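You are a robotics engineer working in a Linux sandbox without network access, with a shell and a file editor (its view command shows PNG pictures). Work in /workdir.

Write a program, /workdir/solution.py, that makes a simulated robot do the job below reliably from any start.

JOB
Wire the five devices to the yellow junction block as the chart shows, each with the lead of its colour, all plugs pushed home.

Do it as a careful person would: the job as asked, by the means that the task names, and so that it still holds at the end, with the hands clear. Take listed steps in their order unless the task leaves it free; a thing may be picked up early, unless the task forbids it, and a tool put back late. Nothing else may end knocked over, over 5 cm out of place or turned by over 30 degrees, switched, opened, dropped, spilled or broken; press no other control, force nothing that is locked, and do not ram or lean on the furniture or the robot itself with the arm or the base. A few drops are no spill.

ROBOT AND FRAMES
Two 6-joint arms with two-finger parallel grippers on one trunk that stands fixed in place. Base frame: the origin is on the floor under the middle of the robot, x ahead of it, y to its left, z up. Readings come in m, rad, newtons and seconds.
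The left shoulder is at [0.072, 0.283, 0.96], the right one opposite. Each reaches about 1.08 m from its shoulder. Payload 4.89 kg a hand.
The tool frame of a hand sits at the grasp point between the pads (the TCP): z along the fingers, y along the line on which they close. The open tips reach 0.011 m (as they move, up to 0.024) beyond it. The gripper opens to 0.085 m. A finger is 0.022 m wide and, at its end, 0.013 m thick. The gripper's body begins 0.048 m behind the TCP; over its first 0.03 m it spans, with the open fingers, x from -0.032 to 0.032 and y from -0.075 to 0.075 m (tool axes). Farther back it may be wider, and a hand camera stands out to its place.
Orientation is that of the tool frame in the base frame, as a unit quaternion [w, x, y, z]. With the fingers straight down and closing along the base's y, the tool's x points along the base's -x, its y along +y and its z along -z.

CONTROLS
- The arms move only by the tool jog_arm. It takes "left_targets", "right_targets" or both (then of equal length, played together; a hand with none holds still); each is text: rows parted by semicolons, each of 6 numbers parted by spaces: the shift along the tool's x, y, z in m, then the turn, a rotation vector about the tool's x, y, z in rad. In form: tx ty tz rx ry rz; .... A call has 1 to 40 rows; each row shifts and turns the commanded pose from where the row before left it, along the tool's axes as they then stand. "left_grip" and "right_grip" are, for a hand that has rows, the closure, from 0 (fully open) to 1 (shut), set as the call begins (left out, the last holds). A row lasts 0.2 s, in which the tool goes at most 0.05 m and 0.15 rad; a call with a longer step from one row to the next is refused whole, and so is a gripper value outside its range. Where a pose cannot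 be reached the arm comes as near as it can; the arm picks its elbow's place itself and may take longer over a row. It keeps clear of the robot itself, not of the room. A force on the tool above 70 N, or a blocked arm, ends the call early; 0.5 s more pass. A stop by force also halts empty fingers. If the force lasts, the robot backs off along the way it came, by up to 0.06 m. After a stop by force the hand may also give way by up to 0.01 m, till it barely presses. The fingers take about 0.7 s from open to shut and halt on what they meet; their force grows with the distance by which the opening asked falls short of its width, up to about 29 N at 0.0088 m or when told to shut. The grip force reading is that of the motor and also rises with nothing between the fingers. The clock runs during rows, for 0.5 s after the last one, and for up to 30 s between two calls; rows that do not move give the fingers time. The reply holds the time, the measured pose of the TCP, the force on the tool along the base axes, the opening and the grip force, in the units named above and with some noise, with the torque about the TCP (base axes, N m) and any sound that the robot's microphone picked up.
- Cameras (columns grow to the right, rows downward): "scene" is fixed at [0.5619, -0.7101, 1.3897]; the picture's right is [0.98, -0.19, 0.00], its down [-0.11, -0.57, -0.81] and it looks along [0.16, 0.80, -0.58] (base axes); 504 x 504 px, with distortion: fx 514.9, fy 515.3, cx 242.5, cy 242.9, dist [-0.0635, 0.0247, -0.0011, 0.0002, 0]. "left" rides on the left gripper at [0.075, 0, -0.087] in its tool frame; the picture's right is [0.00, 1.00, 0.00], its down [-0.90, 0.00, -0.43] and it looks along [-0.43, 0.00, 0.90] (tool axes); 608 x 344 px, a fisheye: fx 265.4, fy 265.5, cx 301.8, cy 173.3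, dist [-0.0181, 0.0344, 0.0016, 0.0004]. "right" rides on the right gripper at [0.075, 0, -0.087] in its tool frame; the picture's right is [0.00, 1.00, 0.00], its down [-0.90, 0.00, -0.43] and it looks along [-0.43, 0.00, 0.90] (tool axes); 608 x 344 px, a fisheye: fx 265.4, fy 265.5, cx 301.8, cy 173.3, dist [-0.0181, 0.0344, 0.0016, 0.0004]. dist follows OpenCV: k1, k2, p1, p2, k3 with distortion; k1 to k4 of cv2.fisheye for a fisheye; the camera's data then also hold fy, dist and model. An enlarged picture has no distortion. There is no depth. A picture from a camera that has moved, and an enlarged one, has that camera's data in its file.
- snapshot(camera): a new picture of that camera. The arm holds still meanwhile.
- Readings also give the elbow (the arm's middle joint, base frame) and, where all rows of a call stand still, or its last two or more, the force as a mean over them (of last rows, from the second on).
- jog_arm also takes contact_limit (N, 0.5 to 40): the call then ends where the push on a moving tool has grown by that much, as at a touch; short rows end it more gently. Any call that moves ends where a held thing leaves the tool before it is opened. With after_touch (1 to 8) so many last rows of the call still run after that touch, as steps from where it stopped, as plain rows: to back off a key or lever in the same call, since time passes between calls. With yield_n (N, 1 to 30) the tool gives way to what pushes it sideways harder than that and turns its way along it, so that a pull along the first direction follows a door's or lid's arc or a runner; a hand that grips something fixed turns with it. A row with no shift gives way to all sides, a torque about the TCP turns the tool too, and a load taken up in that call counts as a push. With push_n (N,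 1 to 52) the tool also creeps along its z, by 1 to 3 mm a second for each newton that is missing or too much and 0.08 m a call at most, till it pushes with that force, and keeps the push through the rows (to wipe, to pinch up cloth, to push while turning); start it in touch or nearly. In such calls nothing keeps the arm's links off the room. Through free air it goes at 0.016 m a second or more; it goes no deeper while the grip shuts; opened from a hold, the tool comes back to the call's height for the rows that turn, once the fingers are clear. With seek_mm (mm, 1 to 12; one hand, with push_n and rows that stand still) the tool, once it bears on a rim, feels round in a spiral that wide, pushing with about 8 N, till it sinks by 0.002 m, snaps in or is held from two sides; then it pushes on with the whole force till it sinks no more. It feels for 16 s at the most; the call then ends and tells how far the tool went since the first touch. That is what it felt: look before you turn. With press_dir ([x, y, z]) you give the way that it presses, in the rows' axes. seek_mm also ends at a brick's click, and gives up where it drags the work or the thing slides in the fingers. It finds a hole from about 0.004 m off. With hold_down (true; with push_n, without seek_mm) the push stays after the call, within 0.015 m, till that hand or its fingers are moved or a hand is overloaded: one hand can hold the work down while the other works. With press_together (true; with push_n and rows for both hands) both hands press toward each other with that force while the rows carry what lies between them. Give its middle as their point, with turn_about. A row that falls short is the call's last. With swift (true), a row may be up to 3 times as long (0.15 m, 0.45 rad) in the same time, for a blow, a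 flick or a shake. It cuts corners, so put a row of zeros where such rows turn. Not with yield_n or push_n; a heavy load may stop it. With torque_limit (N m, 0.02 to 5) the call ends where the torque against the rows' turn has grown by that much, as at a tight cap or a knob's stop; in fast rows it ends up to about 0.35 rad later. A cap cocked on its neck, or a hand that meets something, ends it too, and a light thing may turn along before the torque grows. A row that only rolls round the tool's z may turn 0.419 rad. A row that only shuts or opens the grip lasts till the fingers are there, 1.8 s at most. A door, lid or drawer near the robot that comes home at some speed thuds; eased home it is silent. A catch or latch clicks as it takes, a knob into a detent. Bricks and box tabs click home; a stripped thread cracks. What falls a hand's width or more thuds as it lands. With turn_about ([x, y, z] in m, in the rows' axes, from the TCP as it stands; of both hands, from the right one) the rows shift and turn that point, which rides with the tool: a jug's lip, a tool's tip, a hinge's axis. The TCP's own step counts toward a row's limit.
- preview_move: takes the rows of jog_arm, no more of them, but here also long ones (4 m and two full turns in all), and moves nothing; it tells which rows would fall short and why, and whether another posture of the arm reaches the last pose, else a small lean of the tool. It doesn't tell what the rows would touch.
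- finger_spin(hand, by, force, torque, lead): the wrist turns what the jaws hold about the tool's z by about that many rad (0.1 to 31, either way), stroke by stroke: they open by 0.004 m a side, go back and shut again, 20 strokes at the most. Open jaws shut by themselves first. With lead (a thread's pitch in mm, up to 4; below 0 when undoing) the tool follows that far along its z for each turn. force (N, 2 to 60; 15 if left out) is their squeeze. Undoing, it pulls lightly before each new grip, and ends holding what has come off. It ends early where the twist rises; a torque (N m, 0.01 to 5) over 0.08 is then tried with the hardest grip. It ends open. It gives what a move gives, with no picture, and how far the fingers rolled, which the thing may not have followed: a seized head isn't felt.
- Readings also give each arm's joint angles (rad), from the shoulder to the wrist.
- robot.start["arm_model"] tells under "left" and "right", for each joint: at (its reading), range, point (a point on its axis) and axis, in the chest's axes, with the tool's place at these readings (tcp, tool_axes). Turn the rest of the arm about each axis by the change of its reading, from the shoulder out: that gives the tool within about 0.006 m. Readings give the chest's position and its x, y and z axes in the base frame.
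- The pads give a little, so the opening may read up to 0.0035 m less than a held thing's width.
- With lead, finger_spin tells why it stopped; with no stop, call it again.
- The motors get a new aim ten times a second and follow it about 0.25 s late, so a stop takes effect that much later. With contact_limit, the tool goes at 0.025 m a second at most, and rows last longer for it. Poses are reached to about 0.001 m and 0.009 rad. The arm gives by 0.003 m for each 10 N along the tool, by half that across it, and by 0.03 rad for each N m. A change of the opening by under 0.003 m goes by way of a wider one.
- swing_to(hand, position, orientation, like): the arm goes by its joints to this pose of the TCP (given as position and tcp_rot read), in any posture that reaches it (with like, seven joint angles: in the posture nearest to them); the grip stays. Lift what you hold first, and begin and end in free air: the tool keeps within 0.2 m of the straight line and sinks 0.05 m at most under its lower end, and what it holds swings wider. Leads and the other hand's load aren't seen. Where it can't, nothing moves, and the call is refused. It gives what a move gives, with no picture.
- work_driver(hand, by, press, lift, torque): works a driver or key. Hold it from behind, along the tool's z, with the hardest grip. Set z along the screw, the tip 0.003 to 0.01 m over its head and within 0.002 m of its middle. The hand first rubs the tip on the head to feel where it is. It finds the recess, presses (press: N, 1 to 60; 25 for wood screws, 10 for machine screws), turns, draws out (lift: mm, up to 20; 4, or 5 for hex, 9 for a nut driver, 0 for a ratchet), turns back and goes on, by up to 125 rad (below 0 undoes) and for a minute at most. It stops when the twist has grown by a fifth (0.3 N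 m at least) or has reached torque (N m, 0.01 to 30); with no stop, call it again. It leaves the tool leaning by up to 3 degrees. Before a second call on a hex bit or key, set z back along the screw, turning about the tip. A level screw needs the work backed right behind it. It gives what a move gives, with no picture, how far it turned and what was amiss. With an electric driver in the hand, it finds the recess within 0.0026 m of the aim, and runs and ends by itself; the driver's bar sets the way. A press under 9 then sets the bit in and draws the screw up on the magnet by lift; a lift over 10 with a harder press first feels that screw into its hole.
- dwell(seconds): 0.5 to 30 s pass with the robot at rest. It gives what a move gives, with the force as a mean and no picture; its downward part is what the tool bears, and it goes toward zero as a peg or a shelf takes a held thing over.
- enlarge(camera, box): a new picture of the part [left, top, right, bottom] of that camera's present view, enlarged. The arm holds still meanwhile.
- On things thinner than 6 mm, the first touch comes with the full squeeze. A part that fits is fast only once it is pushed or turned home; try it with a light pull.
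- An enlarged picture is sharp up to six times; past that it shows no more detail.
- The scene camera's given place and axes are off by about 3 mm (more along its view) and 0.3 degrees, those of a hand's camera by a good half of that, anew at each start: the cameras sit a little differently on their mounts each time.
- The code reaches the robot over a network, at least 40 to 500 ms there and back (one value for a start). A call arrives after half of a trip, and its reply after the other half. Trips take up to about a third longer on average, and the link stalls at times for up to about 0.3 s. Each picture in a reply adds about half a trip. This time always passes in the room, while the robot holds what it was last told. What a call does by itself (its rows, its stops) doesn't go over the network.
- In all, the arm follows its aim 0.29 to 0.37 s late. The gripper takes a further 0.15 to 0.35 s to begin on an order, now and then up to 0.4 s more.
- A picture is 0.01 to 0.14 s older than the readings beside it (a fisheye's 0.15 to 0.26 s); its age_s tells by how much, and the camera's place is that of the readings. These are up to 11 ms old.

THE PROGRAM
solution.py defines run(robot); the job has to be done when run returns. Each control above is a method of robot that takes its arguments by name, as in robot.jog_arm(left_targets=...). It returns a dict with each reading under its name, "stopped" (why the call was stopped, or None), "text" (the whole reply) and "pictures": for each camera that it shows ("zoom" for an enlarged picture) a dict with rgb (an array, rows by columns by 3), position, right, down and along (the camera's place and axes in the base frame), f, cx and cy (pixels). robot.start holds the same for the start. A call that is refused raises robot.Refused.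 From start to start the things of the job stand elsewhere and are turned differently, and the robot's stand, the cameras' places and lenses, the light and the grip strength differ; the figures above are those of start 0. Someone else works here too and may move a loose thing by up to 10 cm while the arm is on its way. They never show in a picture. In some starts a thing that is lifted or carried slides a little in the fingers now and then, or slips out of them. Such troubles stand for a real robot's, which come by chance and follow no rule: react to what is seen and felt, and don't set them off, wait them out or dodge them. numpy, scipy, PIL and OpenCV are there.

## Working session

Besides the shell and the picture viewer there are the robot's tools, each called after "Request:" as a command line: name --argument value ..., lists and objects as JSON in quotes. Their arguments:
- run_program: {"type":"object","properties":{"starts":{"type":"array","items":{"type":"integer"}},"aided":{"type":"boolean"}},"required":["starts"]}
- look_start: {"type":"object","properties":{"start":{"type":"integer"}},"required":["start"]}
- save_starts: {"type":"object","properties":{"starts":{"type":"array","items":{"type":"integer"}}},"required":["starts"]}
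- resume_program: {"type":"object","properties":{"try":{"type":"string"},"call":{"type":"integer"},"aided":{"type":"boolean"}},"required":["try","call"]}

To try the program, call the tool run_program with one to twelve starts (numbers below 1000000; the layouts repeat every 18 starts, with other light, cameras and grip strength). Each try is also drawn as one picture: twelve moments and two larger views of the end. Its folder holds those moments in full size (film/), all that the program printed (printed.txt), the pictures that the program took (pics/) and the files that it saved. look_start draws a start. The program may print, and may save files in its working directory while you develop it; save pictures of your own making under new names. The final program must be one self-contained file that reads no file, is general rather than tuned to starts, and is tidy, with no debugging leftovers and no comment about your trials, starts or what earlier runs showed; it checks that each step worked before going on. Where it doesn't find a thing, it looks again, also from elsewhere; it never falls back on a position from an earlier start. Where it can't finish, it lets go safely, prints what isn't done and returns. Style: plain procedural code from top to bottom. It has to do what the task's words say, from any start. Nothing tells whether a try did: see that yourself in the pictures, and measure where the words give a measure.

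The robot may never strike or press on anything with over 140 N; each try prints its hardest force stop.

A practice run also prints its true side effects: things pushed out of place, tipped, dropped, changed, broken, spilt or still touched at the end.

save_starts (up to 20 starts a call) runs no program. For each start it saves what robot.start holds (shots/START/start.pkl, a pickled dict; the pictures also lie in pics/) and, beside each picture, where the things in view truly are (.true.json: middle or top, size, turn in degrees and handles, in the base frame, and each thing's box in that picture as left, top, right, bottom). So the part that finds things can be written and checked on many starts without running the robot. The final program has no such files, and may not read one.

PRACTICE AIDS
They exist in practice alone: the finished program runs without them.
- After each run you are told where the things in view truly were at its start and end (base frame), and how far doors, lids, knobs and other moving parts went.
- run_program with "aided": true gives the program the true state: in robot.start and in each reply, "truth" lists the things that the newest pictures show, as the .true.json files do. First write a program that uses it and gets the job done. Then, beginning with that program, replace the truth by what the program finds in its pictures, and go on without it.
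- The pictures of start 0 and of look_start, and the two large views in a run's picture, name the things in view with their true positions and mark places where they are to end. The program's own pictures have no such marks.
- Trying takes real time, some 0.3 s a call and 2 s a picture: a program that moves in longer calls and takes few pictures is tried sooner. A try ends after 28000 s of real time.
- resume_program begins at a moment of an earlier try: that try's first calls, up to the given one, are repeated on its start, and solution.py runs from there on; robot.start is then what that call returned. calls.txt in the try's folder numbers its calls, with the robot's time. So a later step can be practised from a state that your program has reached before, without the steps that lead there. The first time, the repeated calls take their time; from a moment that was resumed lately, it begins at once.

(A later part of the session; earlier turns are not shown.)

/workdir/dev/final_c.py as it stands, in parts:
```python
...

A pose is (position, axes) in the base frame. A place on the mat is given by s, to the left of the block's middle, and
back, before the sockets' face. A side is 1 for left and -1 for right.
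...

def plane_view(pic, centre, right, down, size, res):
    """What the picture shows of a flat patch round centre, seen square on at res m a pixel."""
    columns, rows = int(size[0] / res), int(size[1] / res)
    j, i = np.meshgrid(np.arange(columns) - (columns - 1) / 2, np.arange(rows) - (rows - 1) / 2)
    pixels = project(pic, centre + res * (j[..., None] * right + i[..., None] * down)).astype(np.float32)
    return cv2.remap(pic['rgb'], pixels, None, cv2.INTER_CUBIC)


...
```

Request:
run_program --starts '[8991,9190,9389,9588,9787,9986,10185,10384,10583]' --aided false

```text
start 8991: the program ran to its end; ended at 1058 s after 340 calls; force stops 0; side effects: none; picture: runs/032_start8991/film.png
truly, at the start (base frame, m): green lead middle [0.677, 0.249, 0.743]; green plug middle [0.765, 0.322, 0.746], turned -74.0 degrees; green plug middle [0.79, 0.235, 0.746], turned -74.0 degrees; red lead middle [0.663, 0.035, 0.744]; red plug middle [0.785, 0.034, 0.746], turned -109.0 degrees; red plug middle [0.729, -0.057, 0.747], turned -120.0 degrees; white lead middle [0.671, -0.058, 0.743]; white plug middle [0.777, -0.013, 0.746], turned -89.0 degrees; white plug middle [0.776, -0.103, 0.746], turned -90.0 degrees; blue lead middle [0.644, -0.186, 0.743]; blue plug middle [0.754, -0.155, 0.746], turned -98.0 degrees; blue plug middle [0.742, -0.245, 0.746], turned -98.0 degrees; yellow lead middle [0.634, -0.332, 0.743]; yellow plug middle [0.746, -0.311, 0.746], turned -103.0 degrees; yellow plug middle [0.727, -0.399, 0.746], turned -102.0 degrees
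truly, at the end (base frame, m): green lead middle [0.74, 0.024, 0.778]; green plug middle [0.824, -0.085, 0.785], turned -91.0 degrees; green plug middle [0.824, 0.13, 0.785], turned -90.0 degrees; red lead middle [0.733, 0.096, 0.763]; red plug middle [0.824, 0.2, 0.785], turned -90.0 degrees; red plug middle [0.824, -0.005, 0.785], turned -90.0 degrees; white lead middle [0.73, -0.033, 0.763]; white plug middle [0.824, 0.06, 0.785], turned -90.0 degrees; white plug middle [0.824, -0.125, 0.785], turned -90.0 degrees; blue lead middle [0.722, -0.198, 0.764]; blue plug middle [0.824, -0.165, 0.785], turned -90.0 degrees; blue plug middle [0.824, -0.23, 0.785], turned -90.0 degrees; yellow lead middle [0.755, -0.173, 0.782]; yellow plug middle [0.824, -0.3, 0.785], turned -90.0 degrees; yellow plug middle [0.824, -0.045, 0.785], turned -89.0 degrees
All five devices are wired.

start 9190: the program ran to its end; ended at 990 s after 306 calls; force stops 0; side effects: none; picture: runs/032_start9190/film.png
truly, at the start (base frame, m): green lead middle [0.657, 0.252, 0.743]; green plug middle [0.723, 0.345, 0.746], turned -59.0 degrees; green plug middle [0.77, 0.268, 0.746], turned -59.0 degrees; red lead middle [0.625, 0.039, 0.744]; red plug middle [0.725, 0.095, 0.746], turned -84.0 degrees; red plug middle [0.734, 0.006, 0.746], turned -83.0 degrees; white lead middle [0.686, -0.006, 0.743]; white plug middle [0.784, 0.052, 0.746], turned -82.0 degrees; white plug middle [0.796, -0.037, 0.746], turned -82.0 degrees; blue lead middle [0.678, -0.155, 0.743]; blue plug middle [0.766, -0.082, 0.746], turned -74.0 degrees; blue plug middle [0.791, -0.169, 0.746], turned -74.0 degrees; yellow lead middle [0.657, -0.364, 0.743]; yellow plug middle [0.734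, -0.279, 0.746], turned -65.0 degrees; yellow plug middle [0.771, -0.361, 0.746], turned -65.0 degrees
truly, at the end (base frame, m): green lead middle [0.734, 0.068, 0.774]; green plug middle [0.824, -0.035, 0.784], turned 85.0 degrees; green plug middle [0.824, 0.18, 0.785], turned -90.0 degrees; red lead middle [0.733, 0.147, 0.763]; red plug middle [0.824, 0.25, 0.785], turned -90.0 degrees; red plug middle [0.824, 0.045, 0.785], turned -90.0 degrees; white lead middle [0.73, 0.017, 0.762]; white plug middle [0.824, 0.11, 0.785], turned -90.0 degrees; white plug middle [0.824, -0.075, 0.785], turned -90.0 degrees; blue lead middle [0.722, -0.148, 0.764]; blue plug middle [0.824, -0.115, 0.785], turned -90.0 degrees; blue plug middle [0.824, -0.18, 0.785], turned -90.0 degrees; yellow lead middle [0.747, -0.122, 0.784]; yellow plug middle [0.824, -0.25, 0.785], turned -91.0 degrees; yellow plug middle [0.824, 0.005, 0.785], turned -90.0 degrees
All five devices are wired.

start 9389: the program ran to its end; ended at 918 s after 275 calls; force stops 0; side effects: none; picture: runs/032_start9389/film.png
truly, at the start (base frame, m): green lead middle [0.616, 0.33, 0.743]; green plug middle [0.73, 0.334, 0.746], turned -111.0 degrees; green plug middle [0.698, 0.25, 0.746], turned -111.0 degrees; red lead middle [0.668, 0.172, 0.743]; red plug middle [0.782, 0.18, 0.746], turned -109.0 degrees; red plug middle [0.753, 0.095, 0.746], turned -109.0 degrees; white lead middle [0.653, 0.001, 0.743]; white plug middle [0.759, 0.043, 0.746], turned -91.0 degrees; white plug middle [0.757, -0.047, 0.746], turned -91.0 degrees; blue lead middle [0.644, -0.11, 0.743]; blue plug middle [0.757, -0.092, 0.746], turned -104.0 degrees; blue plug middle [0.735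, -0.179, 0.746], turned -104.0 degrees; yellow lead middle [0.665, -0.303, 0.743]; yellow plug middle [0.775, -0.272, 0.746], turned -97.0 degrees; yellow plug middle [0.763, -0.361, 0.746], turned -97.0 degrees
truly, at the end (base frame, m): green lead middle [0.74, 0.074, 0.779]; green plug middle [0.824, -0.035, 0.785], turned -91.0 degrees; green plug middle [0.824, 0.18, 0.785], turned -90.0 degrees; red lead middle [0.732, 0.147, 0.765]; red plug middle [0.824, 0.25, 0.785], turned -90.0 degrees; red plug middle [0.824, 0.045, 0.785], turned -90.0 degrees; white lead middle [0.73, 0.017, 0.763]; white plug middle [0.824, 0.11, 0.785], turned -89.0 degrees; white plug middle [0.824, -0.075, 0.785], turned -90.0 degrees; blue lead middle [0.722, -0.149, 0.764]; blue plug middle [0.824, -0.115, 0.785], turned -89.0 degrees; blue plug middle [0.824, -0.18, 0.785], turned -90.0 degrees; yellow lead middle [0.747, -0.122, 0.782]; yellow plug middle [0.824, -0.25, 0.785], turned -91.0 degrees; yellow plug middle [0.824, 0.005, 0.785], turned -89.0 degrees
All five devices are wired.

start 9588: the program ran to its end; ended at 1204 s after 347 calls; force stops 0; side effects: none; picture: runs/032_start9588/film.png
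truly, at the start (base frame, m): green lead middle [0.712, 0.392, 0.743]; green plug middle [0.825, 0.382, 0.746], turned -118.0 degrees; green plug middle [0.783, 0.303, 0.746], turned -118.0 degrees; red lead middle [0.69, 0.194, 0.743]; red plug middle [0.795, 0.237, 0.746], turned -91.0 degrees; red plug middle [0.794, 0.147, 0.746], turned -91.0 degrees; white lead middle [0.721, 0.005, 0.743]; white plug middle [0.805, 0.083, 0.746], turned -70.0 degrees; white plug middle [0.835, -0.002, 0.746], turned -70.0 degrees; blue lead middle [0.684, -0.127, 0.743]; blue plug middle [0.772, -0.053, 0.746], turned -73.0 degrees; blue plug middle [0.798, -0.139, 0.746], turned -73.0 degrees; yellow lead middle [0.729, -0.247, 0.743]; yellow plug middle [0.836, -0.206, 0.746], turned -92.0 degrees; yellow plug middle [0.833, -0.296, 0.746], turned -92.0 degrees
truly, at the end (base frame, m): green lead middle [0.79, 0.124, 0.778]; green plug middle [0.874, 0.015, 0.785], turned -91.0 degrees; green plug middle [0.874, 0.23, 0.785], turned -90.0 degrees; red lead middle [0.782, 0.197, 0.765]; red plug middle [0.874, 0.3, 0.785], turned -90.0 degrees; red plug middle [0.874, 0.095, 0.785], turned -90.0 degrees; white lead middle [0.78, 0.067, 0.763]; white plug middle [0.874, 0.16, 0.785], turned -90.0 degrees; white plug middle [0.874, -0.025, 0.785], turned -90.0 degrees; blue lead middle [0.772, -0.099, 0.763]; blue plug middle [0.874, -0.065, 0.785], turned -91.0 degrees; blue plug middle [0.874, -0.13, 0.785], turned -90.0 degrees; yellow lead middle [0.801, -0.073, 0.783]; yellow plug middle [0.874, -0.2, 0.785], turned -90.0 degrees; yellow plug middle [0.874, 0.055, 0.785], turned -90.0 degrees
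All five devices are wired.

start 9787: the program ran to its end; ended at 1060 s after 304 calls; force stops 0; side effects: none; picture: runs/032_start9787/film.png
truly, at the start (base frame, m): green lead middle [0.642, 0.29, 0.743]; green plug middle [0.742, 0.347, 0.746], turned -83.0 degrees; green plug middle [0.752, 0.257, 0.746], turned -83.0 degrees; red lead middle [0.596, 0.039, 0.743]; red plug middle [0.684, 0.111, 0.746], turned -74.0 degrees; red plug middle [0.709, 0.025, 0.746], turned -74.0 degrees; white lead middle [0.674, 0.047, 0.744]; white plug middle [0.79, 0.042, 0.746], turned -118.0 degrees; white plug middle [0.747, -0.038, 0.746], turned -118.0 degrees; blue lead middle [0.632, -0.141, 0.743]; blue plug middle [0.737, -0.097, 0.746], turned -91.0 degrees; blue plug middle [0.736, -0.187, 0.746], turned -91.0 degrees; yellow lead middle [0.655, -0.281, 0.743]; yellow plug middle [0.765, -0.251, 0.746], turned -98.0 degrees; yellow plug middle [0.753, -0.34, 0.746], turned -98.0 degrees
truly, at the end (base frame, m): green lead middle [0.739, 0.074, 0.777]; green plug middle [0.824, -0.035, 0.785], turned -91.0 degrees; green plug middle [0.824, 0.18, 0.785], turned -90.0 degrees; red lead middle [0.734, 0.148, 0.766]; red plug middle [0.824, 0.25, 0.785], turned -90.0 degrees; red plug middle [0.824, 0.045, 0.785], turned -90.0 degrees; white lead middle [0.73, 0.014, 0.763]; white plug middle [0.823, 0.11, 0.784], turned -91.0 degrees; white plug middle [0.824, -0.075, 0.785], turned -90.0 degrees; blue lead middle [0.722, -0.149, 0.764]; blue plug middle [0.824, -0.115, 0.785], turned -90.0 degrees; blue plug middle [0.824, -0.18, 0.785], turned -90.0 degrees; yellow lead middle [0.746, -0.122, 0.782]; yellow plug middle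 [0.824, -0.25, 0.785], turned -91.0 degrees; yellow plug middle [0.824, 0.005, 0.785], turned -90.0 degrees
All five devices are wired.

start 9986: the program ran to its end; ended at 1046 s after 299 calls; force stops 0; side effects: none; picture: runs/032_start9986/film.png
truly, at the start (base frame, m): green lead middle [0.745, 0.282, 0.743]; green plug middle [0.86, 0.279, 0.746], turned -114.0 degrees; green plug middle [0.823, 0.197, 0.746], turned -114.0 degrees; red lead middle [0.723, 0.095, 0.743]; red plug middle [0.833, 0.062, 0.746], turned -130.0 degrees; red plug middle [0.775, -0.007, 0.746], turned -130.0 degrees; white lead middle [0.696, -0.119, 0.743]; white plug middle [0.798, -0.068, 0.746], turned -86.0 degrees; white plug middle [0.804, -0.157, 0.746], turned -86.0 degrees; blue lead middle [0.693, -0.22, 0.743]; blue plug middle [0.806, -0.206, 0.746], turned -106.0 degrees; blue plug middle [0.781, -0.293, 0.746], turned -106.0 degrees; yellow lead middle [0.7, -0.398, 0.743]; yellow plug middle [0.811, -0.372, 0.746], turned -100.0 degrees; yellow plug middle [0.796, -0.461, 0.746], turned -100.0 degrees
truly, at the end (base frame, m): green lead middle [0.792, -0.026, 0.779]; green plug middle [0.874, -0.135, 0.785], turned -91.0 degrees; green plug middle [0.874, 0.08, 0.785], turned -90.0 degrees; red lead middle [0.782, 0.047, 0.765]; red plug middle [0.874, 0.15, 0.785], turned -90.0 degrees; red plug middle [0.874, -0.055, 0.785], turned -90.0 degrees; white lead middle [0.78, -0.083, 0.763]; white plug middle [0.874, 0.01, 0.785], turned -90.0 degrees; white plug middle [0.874, -0.175, 0.785], turned -90.0 degrees; blue lead middle [0.772, -0.248, 0.763]; blue plug middle [0.874, -0.215, 0.785], turned -90.0 degrees; blue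 plug middle [0.874, -0.28, 0.785], turned -90.0 degrees; yellow lead middle [0.8, -0.223, 0.782]; yellow plug middle [0.874, -0.35, 0.785], turned -90.0 degrees; yellow plug middle [0.874, -0.095, 0.785], turned -90.0 degrees
All five devices are wired.

start 10185: the program ran to its end; ended at 1445 s after 391 calls; force stops 0; side effects: none; picture: runs/032_start10185/film.png
truly, at the start (base frame, m): green lead middle [0.621, 0.239, 0.742]; green plug middle [0.723, 0.29, 0.746], turned -87.0 degrees; green plug middle [0.728, 0.2, 0.747], turned -86.0 degrees; red lead middle [0.743, 0.185, 0.743]; red plug middle [0.847, 0.232, 0.746], turned -89.0 degrees; red plug middle [0.848, 0.142, 0.746], turned -89.0 degrees; white lead middle [0.737, 0.061, 0.743]; white plug middle [0.845, 0.101, 0.746], turned -94.0 degrees; white plug middle [0.839, 0.011, 0.746], turned -94.0 degrees; blue lead middle [0.693, -0.066, 0.743]; blue plug middle [0.759, 0.026, 0.747], turned -73.0 degrees; blue plug middle [0.786, -0.06, 0.746], turned -73.0 degrees; yellow lead middle [0.604, -0.115, 0.739]; yellow plug middle [0.715, -0.089, 0.747], turned -100.0 degrees; yellow plug middle [0.699, -0.178, 0.746], turned -100.0 degrees
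truly, at the end (base frame, m): green lead middle [0.789, 0.124, 0.776]; green plug middle [0.874, 0.015, 0.785], turned -90.0 degrees; green plug middle [0.874, 0.23, 0.785], turned -90.0 degrees; red lead middle [0.783, 0.197, 0.763]; red plug middle [0.874, 0.3, 0.785], turned -90.0 degrees; red plug middle [0.874, 0.095, 0.785], turned -90.0 degrees; white lead middle [0.78, 0.065, 0.762]; white plug middle [0.874, 0.16, 0.785], turned -90.0 degrees; white plug middle [0.874, -0.025, 0.785], turned -90.0 degrees; blue lead middle [0.786, -0.119, 0.767]; blue plug middle [0.874, -0.065, 0.785], turned -90.0 degrees; blue plug middle [0.874, -0.13, 0.785], turned -91.0 degrees; yellow lead middle [0.799, -0.072, 0.776]; yellow plug middle [0.874, -0.2, 0.785], turned -90.0 degrees; yellow plug middle [0.874, 0.055, 0.785], turned -90.0 degrees
All five devices are wired.

start 10384: the program ran to its end; ended at 1141 s after 305 calls; force stops 0; side effects: none; picture: runs/032_start10384/film.png
truly, at the start (base frame, m): green lead middle [0.601, 0.222, 0.743]; green plug middle [0.668, 0.313, 0.746], turned -58.0 degrees; green plug middle [0.714, 0.239, 0.746], turned -62.0 degrees; red lead middle [0.687, 0.155, 0.743]; red plug middle [0.787, 0.211, 0.746], turned -85.0 degrees; red plug middle [0.796, 0.122, 0.746], turned -84.0 degrees; white lead middle [0.687, -0.006, 0.743]; white plug middle [0.792, 0.039, 0.746], turned -90.0 degrees; white plug middle [0.793, -0.051, 0.746], turned -90.0 degrees; blue lead middle [0.622, -0.156, 0.744]; blue plug middle [0.719, -0.098, 0.746], turned -83.0 degrees; blue plug middle [0.732, -0.187, 0.746], turned -84.0 degrees; yellow lead middle [0.628, -0.188, 0.743]; yellow plug middle [0.735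, -0.142, 0.746], turned -88.0 degrees; yellow plug middle [0.732, -0.232, 0.746], turned -90.0 degrees
truly, at the end (base frame, m): green lead middle [0.74, 0.075, 0.778]; green plug middle [0.824, -0.035, 0.785], turned -91.0 degrees; green plug middle [0.824, 0.18, 0.785], turned -90.0 degrees; red lead middle [0.732, 0.147, 0.764]; red plug middle [0.824, 0.25, 0.785], turned -90.0 degrees; red plug middle [0.824, 0.045, 0.785], turned -91.0 degrees; white lead middle [0.73, 0.017, 0.763]; white plug middle [0.824, 0.11, 0.785], turned -90.0 degrees; white plug middle [0.824, -0.075, 0.785], turned -90.0 degrees; blue lead middle [0.722, -0.148, 0.764]; blue plug middle [0.824, -0.115, 0.785], turned -90.0 degrees; blue plug middle [0.824, -0.18, 0.785], turned -90.0 degrees; yellow lead middle [0.749, -0.122, 0.784]; yellow plug middle [0.824, -0.25, 0.785], turned -91.0 degrees; yellow plug middle [0.824, 0.005, 0.785], turned -90.0 degrees
All five devices are wired.

start 10583: the program ran to its end; ended at 922 s after 275 calls; force stops 0; side effects: none; picture: runs/032_start10583/film.png
truly, at the start (base frame, m): green lead middle [0.736, 0.375, 0.743]; green plug middle [0.848, 0.4, 0.746], turned -101.0 degrees; green plug middle [0.831, 0.311, 0.746], turned -101.0 degrees; red lead middle [0.681, 0.222, 0.743]; red plug middle [0.792, 0.248, 0.746], turned -100.0 degrees; red plug middle [0.776, 0.16, 0.746], turned -100.0 degrees; white lead middle [0.685, 0.058, 0.743]; white plug middle [0.784, 0.116, 0.746], turned -83.0 degrees; white plug middle [0.795, 0.026, 0.746], turned -83.0 degrees; blue lead middle [0.703, -0.092, 0.743]; blue plug middle [0.798, -0.027, 0.746], turned -79.0 degrees; blue plug middle [0.815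, -0.116, 0.746], turned -79.0 degrees; yellow lead middle [0.642, -0.207, 0.743]; yellow plug middle [0.754, -0.183, 0.746], turned -101.0 degrees; yellow plug middle [0.737, -0.271, 0.746], turned -101.0 degrees
truly, at the end (base frame, m): green lead middle [0.79, 0.124, 0.778]; green plug middle [0.874, 0.015, 0.785], turned -91.0 degrees; green plug middle [0.874, 0.23, 0.785], turned -90.0 degrees; red lead middle [0.782, 0.197, 0.765]; red plug middle [0.874, 0.3, 0.785], turned -90.0 degrees; red plug middle [0.874, 0.095, 0.785], turned -91.0 degrees; white lead middle [0.78, 0.068, 0.763]; white plug middle [0.874, 0.16, 0.785], turned -90.0 degrees; white plug middle [0.874, -0.025, 0.785], turned -91.0 degrees; blue lead middle [0.789, -0.068, 0.772]; blue plug middle [0.874, -0.065, 0.785], turned -90.0 degrees; blue plug middle [0.874, -0.13, 0.785], turned -90.0 degrees; yellow lead middle [0.795, -0.068, 0.78]; yellow plug middle [0.874, -0.199, 0.785], turned -92.0 degrees; yellow plug middle [0.874, 0.055, 0.785], turned -90.0 degrees
All five devices are wired.
```

```bash
cd /workdir && md5sum solution.py && cat dev/epi.py && python3 dev/epi.py 031 032
```

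```text
aed4a82b9cd4e948d845c2101f54e6e3  solution.py
import sys,glob,re
for d in sorted(sum([glob.glob('/workdir/runs/%s_*'%a) for a in sys.argv[1:]],[])):
    C=[(float(l.split()[1]),l.split()[3][0]) for l in open(d+'/calls.txt') if len(l.split())>3]
    s=''.join(c for _,c in C); starts=[m.start() for m in re.finditer('jss',s)][2:]
    out=[]
    for a,b in zip(starts,starts[1:]+[len(s)]):
        e=s[a+3:b]; k=re.sub(r'j+',lambda m:str(len(m.group())),e)
        out.append(k+'@%d'%C[a][0] if k not in ('1e1e8','1e1e4e4') else {'1e1e8':'P','1e1e4e4':'J'}[k])
    print(d.split('/')[-1],' '.join(out))
031_start7200 P P P 1e9@222 1e7@284 J J J J 1e1e5@464 J J J J 1e1e5@669 J 1e1e4e75@737
031_start7399 P P P P J P J J J J J J J J 1e1e4e75@774
031_start7598 P P P P J J J J J J J J J 1e1e4e75@723
031_start7797 1e1e5@30 P P J J 1e1e6@269 J J J J 1e1e5@464 J J J 1e1e4e75@637
031_start7996 P P P J J J J J J J J J 1e1e4e76@624
031_start8195 P P J J J J J 1e1e4e4e4e6@359 1e1e4e4e4e6@460 J J J J 1e1e4e75@733
031_start8394 P P J J J J J J J J J 1e1e4e76@534
031_start8593 P P J J J J J J J J J 1e1e4e77@581
031_start8792 1e9@33 P J J J J J J J J J 1e1e4e75@585
032_start10185 P P P P J J 1e1e5@399 1e1e5@428 J 1e1e4e4e4@506 J J J J P P P 1e7@973 J 1e1e4e75@1050
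032_start10384 P P P J P J J J J J J J J 1e1e4e75@740
032_start10583 P P J J J J J J J J J 1e1e4e75@546
032_start8991 P P J 1e1e5@196 1e1e5@222 J J J J J 1e1e4e3@439 1e1e5@482 J J J 1e1e7@642 1e1e4e75@692
032_start9190 P P J 1e1e4e5@197 J J J J J 1e1e4e3@449 J 1e1e4e3@540 J 1e1e4e75@614
032_start9389 P P J J J J J J J J J 1e1e4e75@537
032_start9588 P P P P P P J 1e7@454 J J J J J J J J 1e1e4e75@826
032_start9787 P 1e9@95 P J J P J J J J J J J 1e1e4e75@681
032_start9986 1e9@32 P J J 1e1e4e4e4@247 1e1e4e4e3@313 J J J J J J 1e1e4e75@655
```

```bash
cd /workdir && python3 dev/at.py 032_start9190 185 260 /tmp/a.png left,right,zoom; python3 - <<'E'
import cv2,numpy as np,json,glob,os
G={}; exec(open('dev/final_c.py').read(),G)
ims=[]
for run,y in (('032_start9190',-0.035),('032_start9787',0.11)):
    d='runs/%s/pics/'%run
    for cam in ('left','right'):
        n=sorted(glob.glob(d+'*_%s.png'%cam),key=lambda f:int(os.path.basename(f).split('_')[0]))[-1][:-4]
        pic=json.load(open(n+'.json')); pic['rgb']=cv2.imread(n+'.png')
        for k in ('position','right','down','along'): pic[k]=np.array(pic[k])
        v=G['plane_view'](pic,np.array([0.79,y,0.785]),np.array([0,-1.,0]),np.array([-1.,0,0]),(0.22,0.18),0.0005)
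        cv2.putText(v,run[9:]+' '+os.path.basename(n),(4,16),0,0.5,(0,255,255),1); ims.append(v)
cv2.imwrite('/tmp/b.png',np.hstack(ims))
for run,a,b in (('032_start9190',195,250),('032_start8991',640,695),('031_start7797',268,305),('032_start9986',310,375)):
    L=[l.split() for l in open('runs/%s/calls.txt'%run) if l[0].isdigit()]
    print(run,[(q[3][0],round(float(q[1])-float(p[1]),1)) for p,q in zip(L,L[1:]) if a<=float(q[1])<=b])
E
```

```text
74 74
(1032, 1830, 3)
032_start9190 [('j', 3.0), ('s', 0.1), ('s', 0.3), ('j', 3.6), ('e', 0.1), ('j', 4.3), ('e', 0.1), ('j', 4.4), ('j', 2.0), ('j', 3.4), ('j', 5.7), ('e', 0.1), ('j', 2.5), ('j', 4.6), ('j', 2.0), ('j', 3.1), ('j', 1.2), ('j', 3.0), ('s', 0.1), ('s', 0.3), ('j', 3.6), ('e', 0.1), ('j', 4.4), ('e', 0.2)]
032_start8991 [('j', 3.1), ('s', 0.1), ('s', 0.4), ('j', 3.7), ('e', 0.3), ('j', 4.4), ('e', 0.1), ('j', 4.2), ('j', 1.9), ('j', 3.3), ('j', 13.1), ('j', 8.5), ('j', 1.9), ('j', 4.5), ('j', 3.3), ('s', 0.1), ('s', 0.3)]
031_start7797 [('j', 3.5), ('s', 0.2), ('s', 0.3), ('j', 4.1), ('e', 0.2), ('j', 4.5), ('e', 0.1), ('j', 4.5), ('j', 2.1), ('j', 3.5), ('j', 2.5), ('j', 2.3), ('j', 1.9), ('j', 3.5), ('s', 0.1), ('s', 0.4), ('j', 4.1), ('e', 0.2)]
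032_start9986 [('j', 3.2), ('j', 3.7), ('s', 0.2), ('s', 0.4), ('j', 3.6), ('e', 0.2), ('j', 4.4), ('e', 0.2), ('j', 4.4), ('j', 2.1), ('j', 3.5), ('j', 7.5), ('e', 0.2), ('j', 2.6), ('j', 19.3), ('j', 1.9), ('j', 1.5), ('e', 0.3), ('j', 4.3), ('j', 2.5)]
```

View /tmp/b.png

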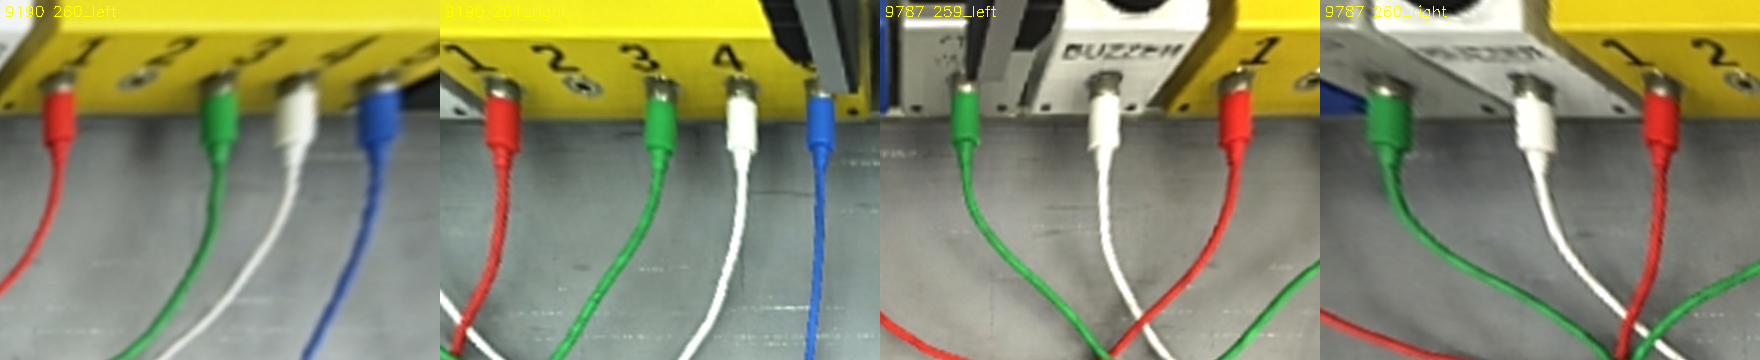

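View /workdir/runs/032_start9787/film.png

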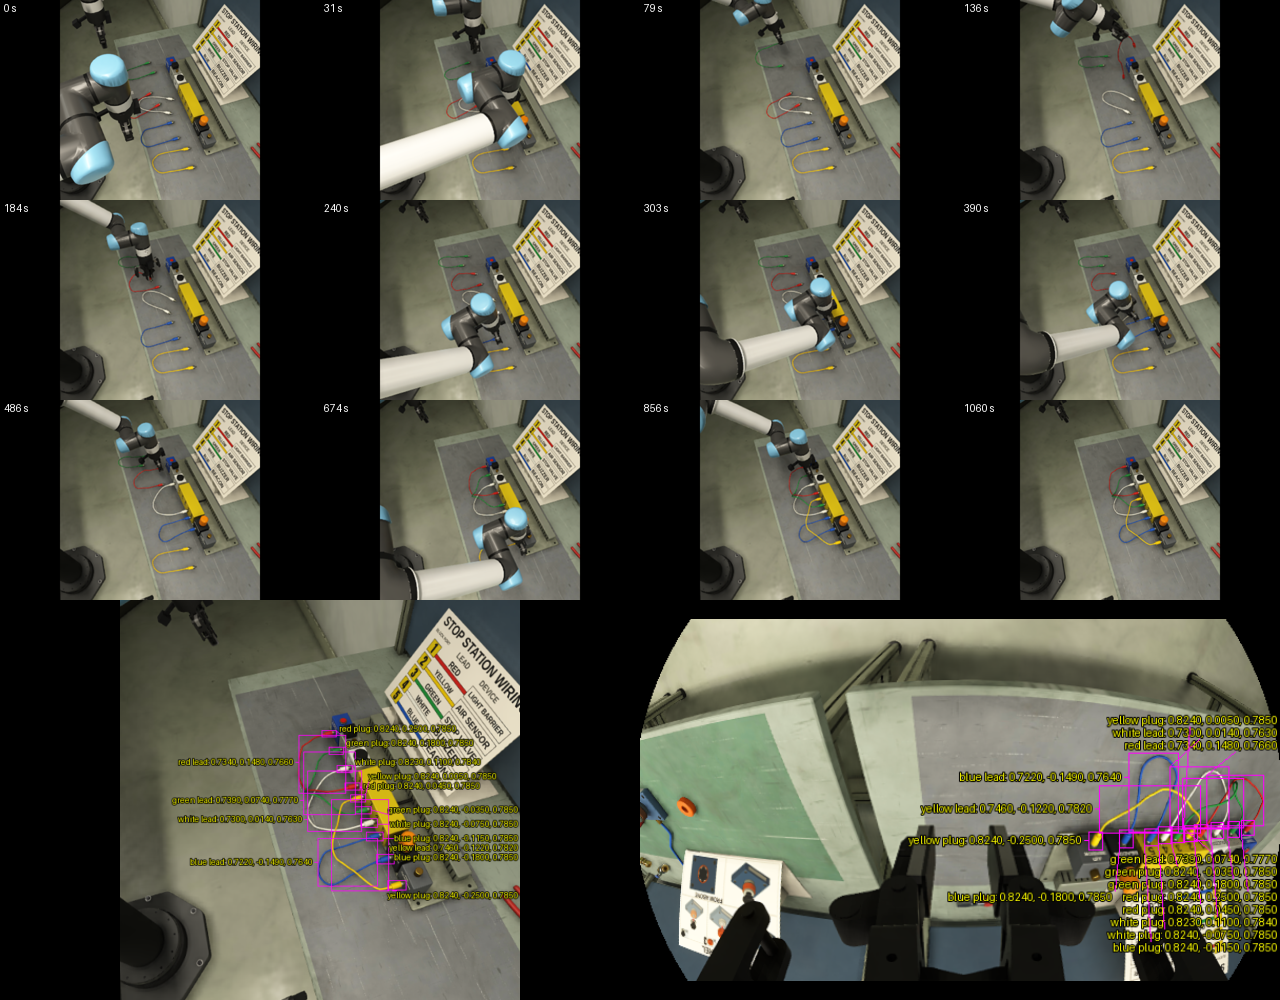

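View /tmp/a.png

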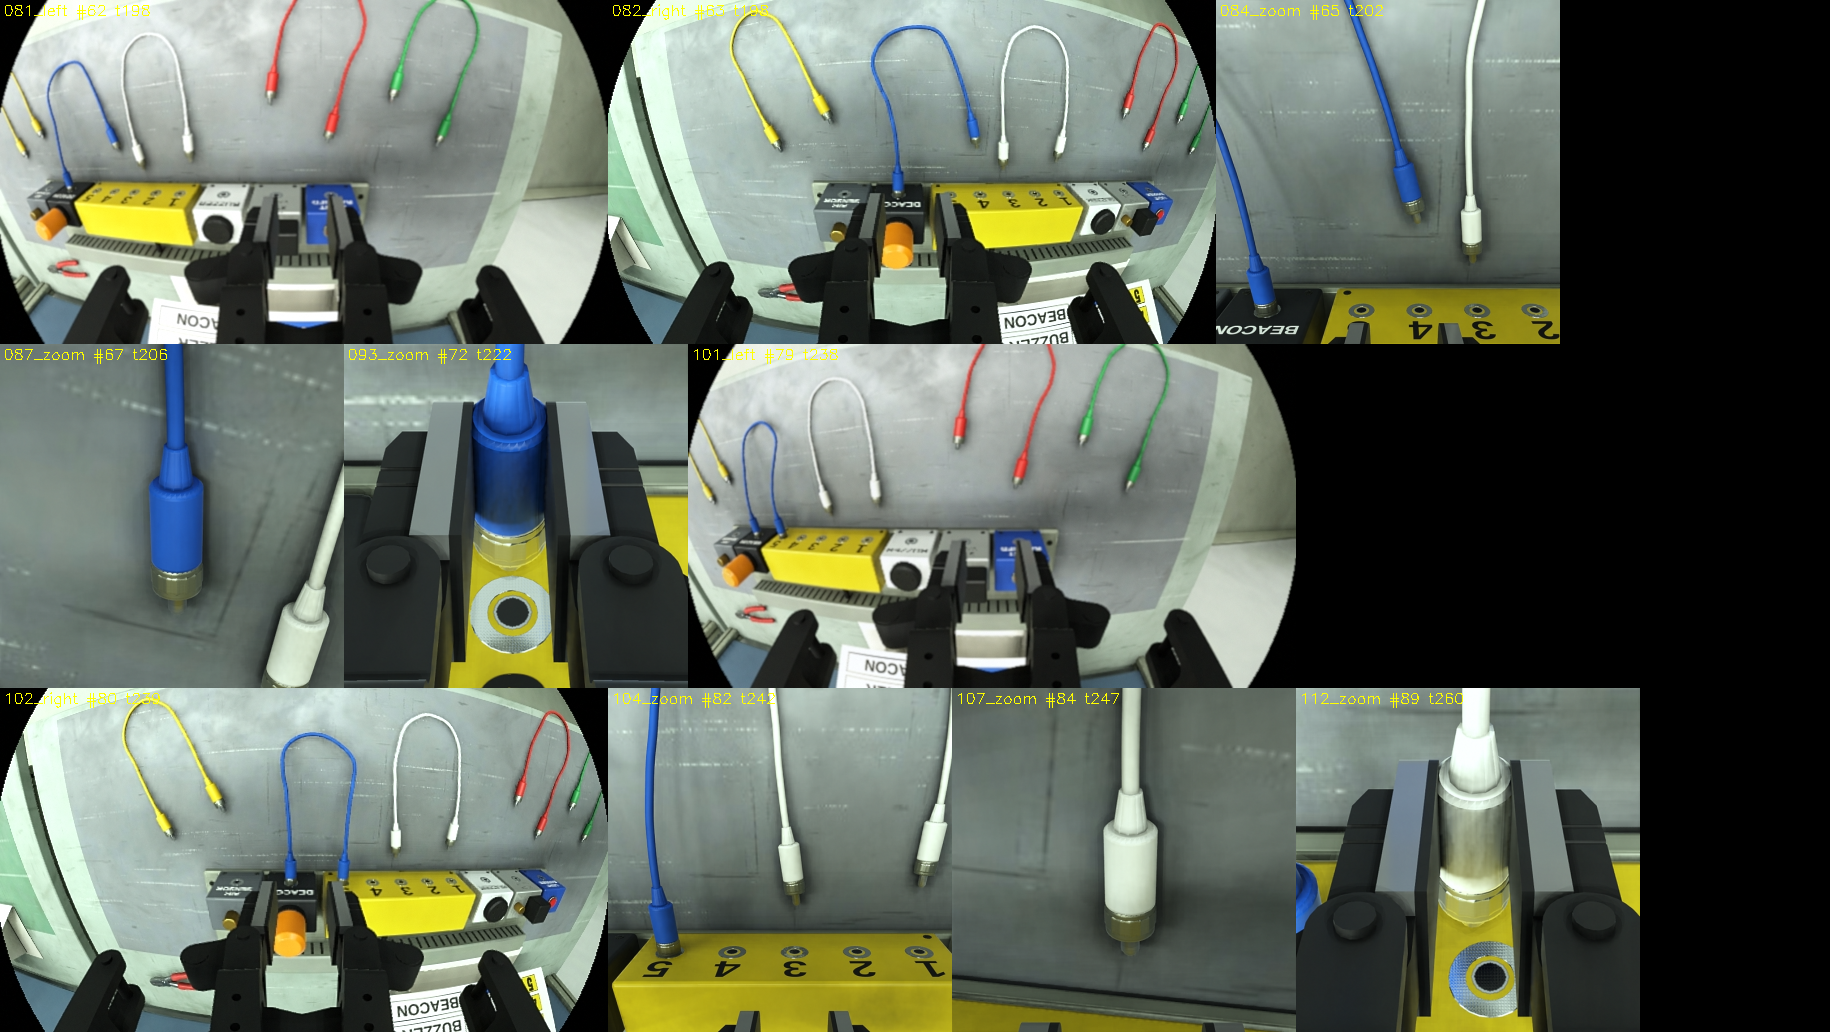

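```bash
cd /workdir && md5sum solution.py dev/final_c.py && python3 -c "import ast;ast.parse(open('solution.py').read());print('parses')" && wc -l solution.py && grep -nE "open\(|imwrite|imread|pickle|truth|np\.load|np\.save" solution.py | head
```

```text
aed4a82b9cd4e948d845c2101f54e6e3  solution.py
aed4a82b9cd4e948d845c2101f54e6e3  dev/final_c.py
parses
1161 solution.py
```

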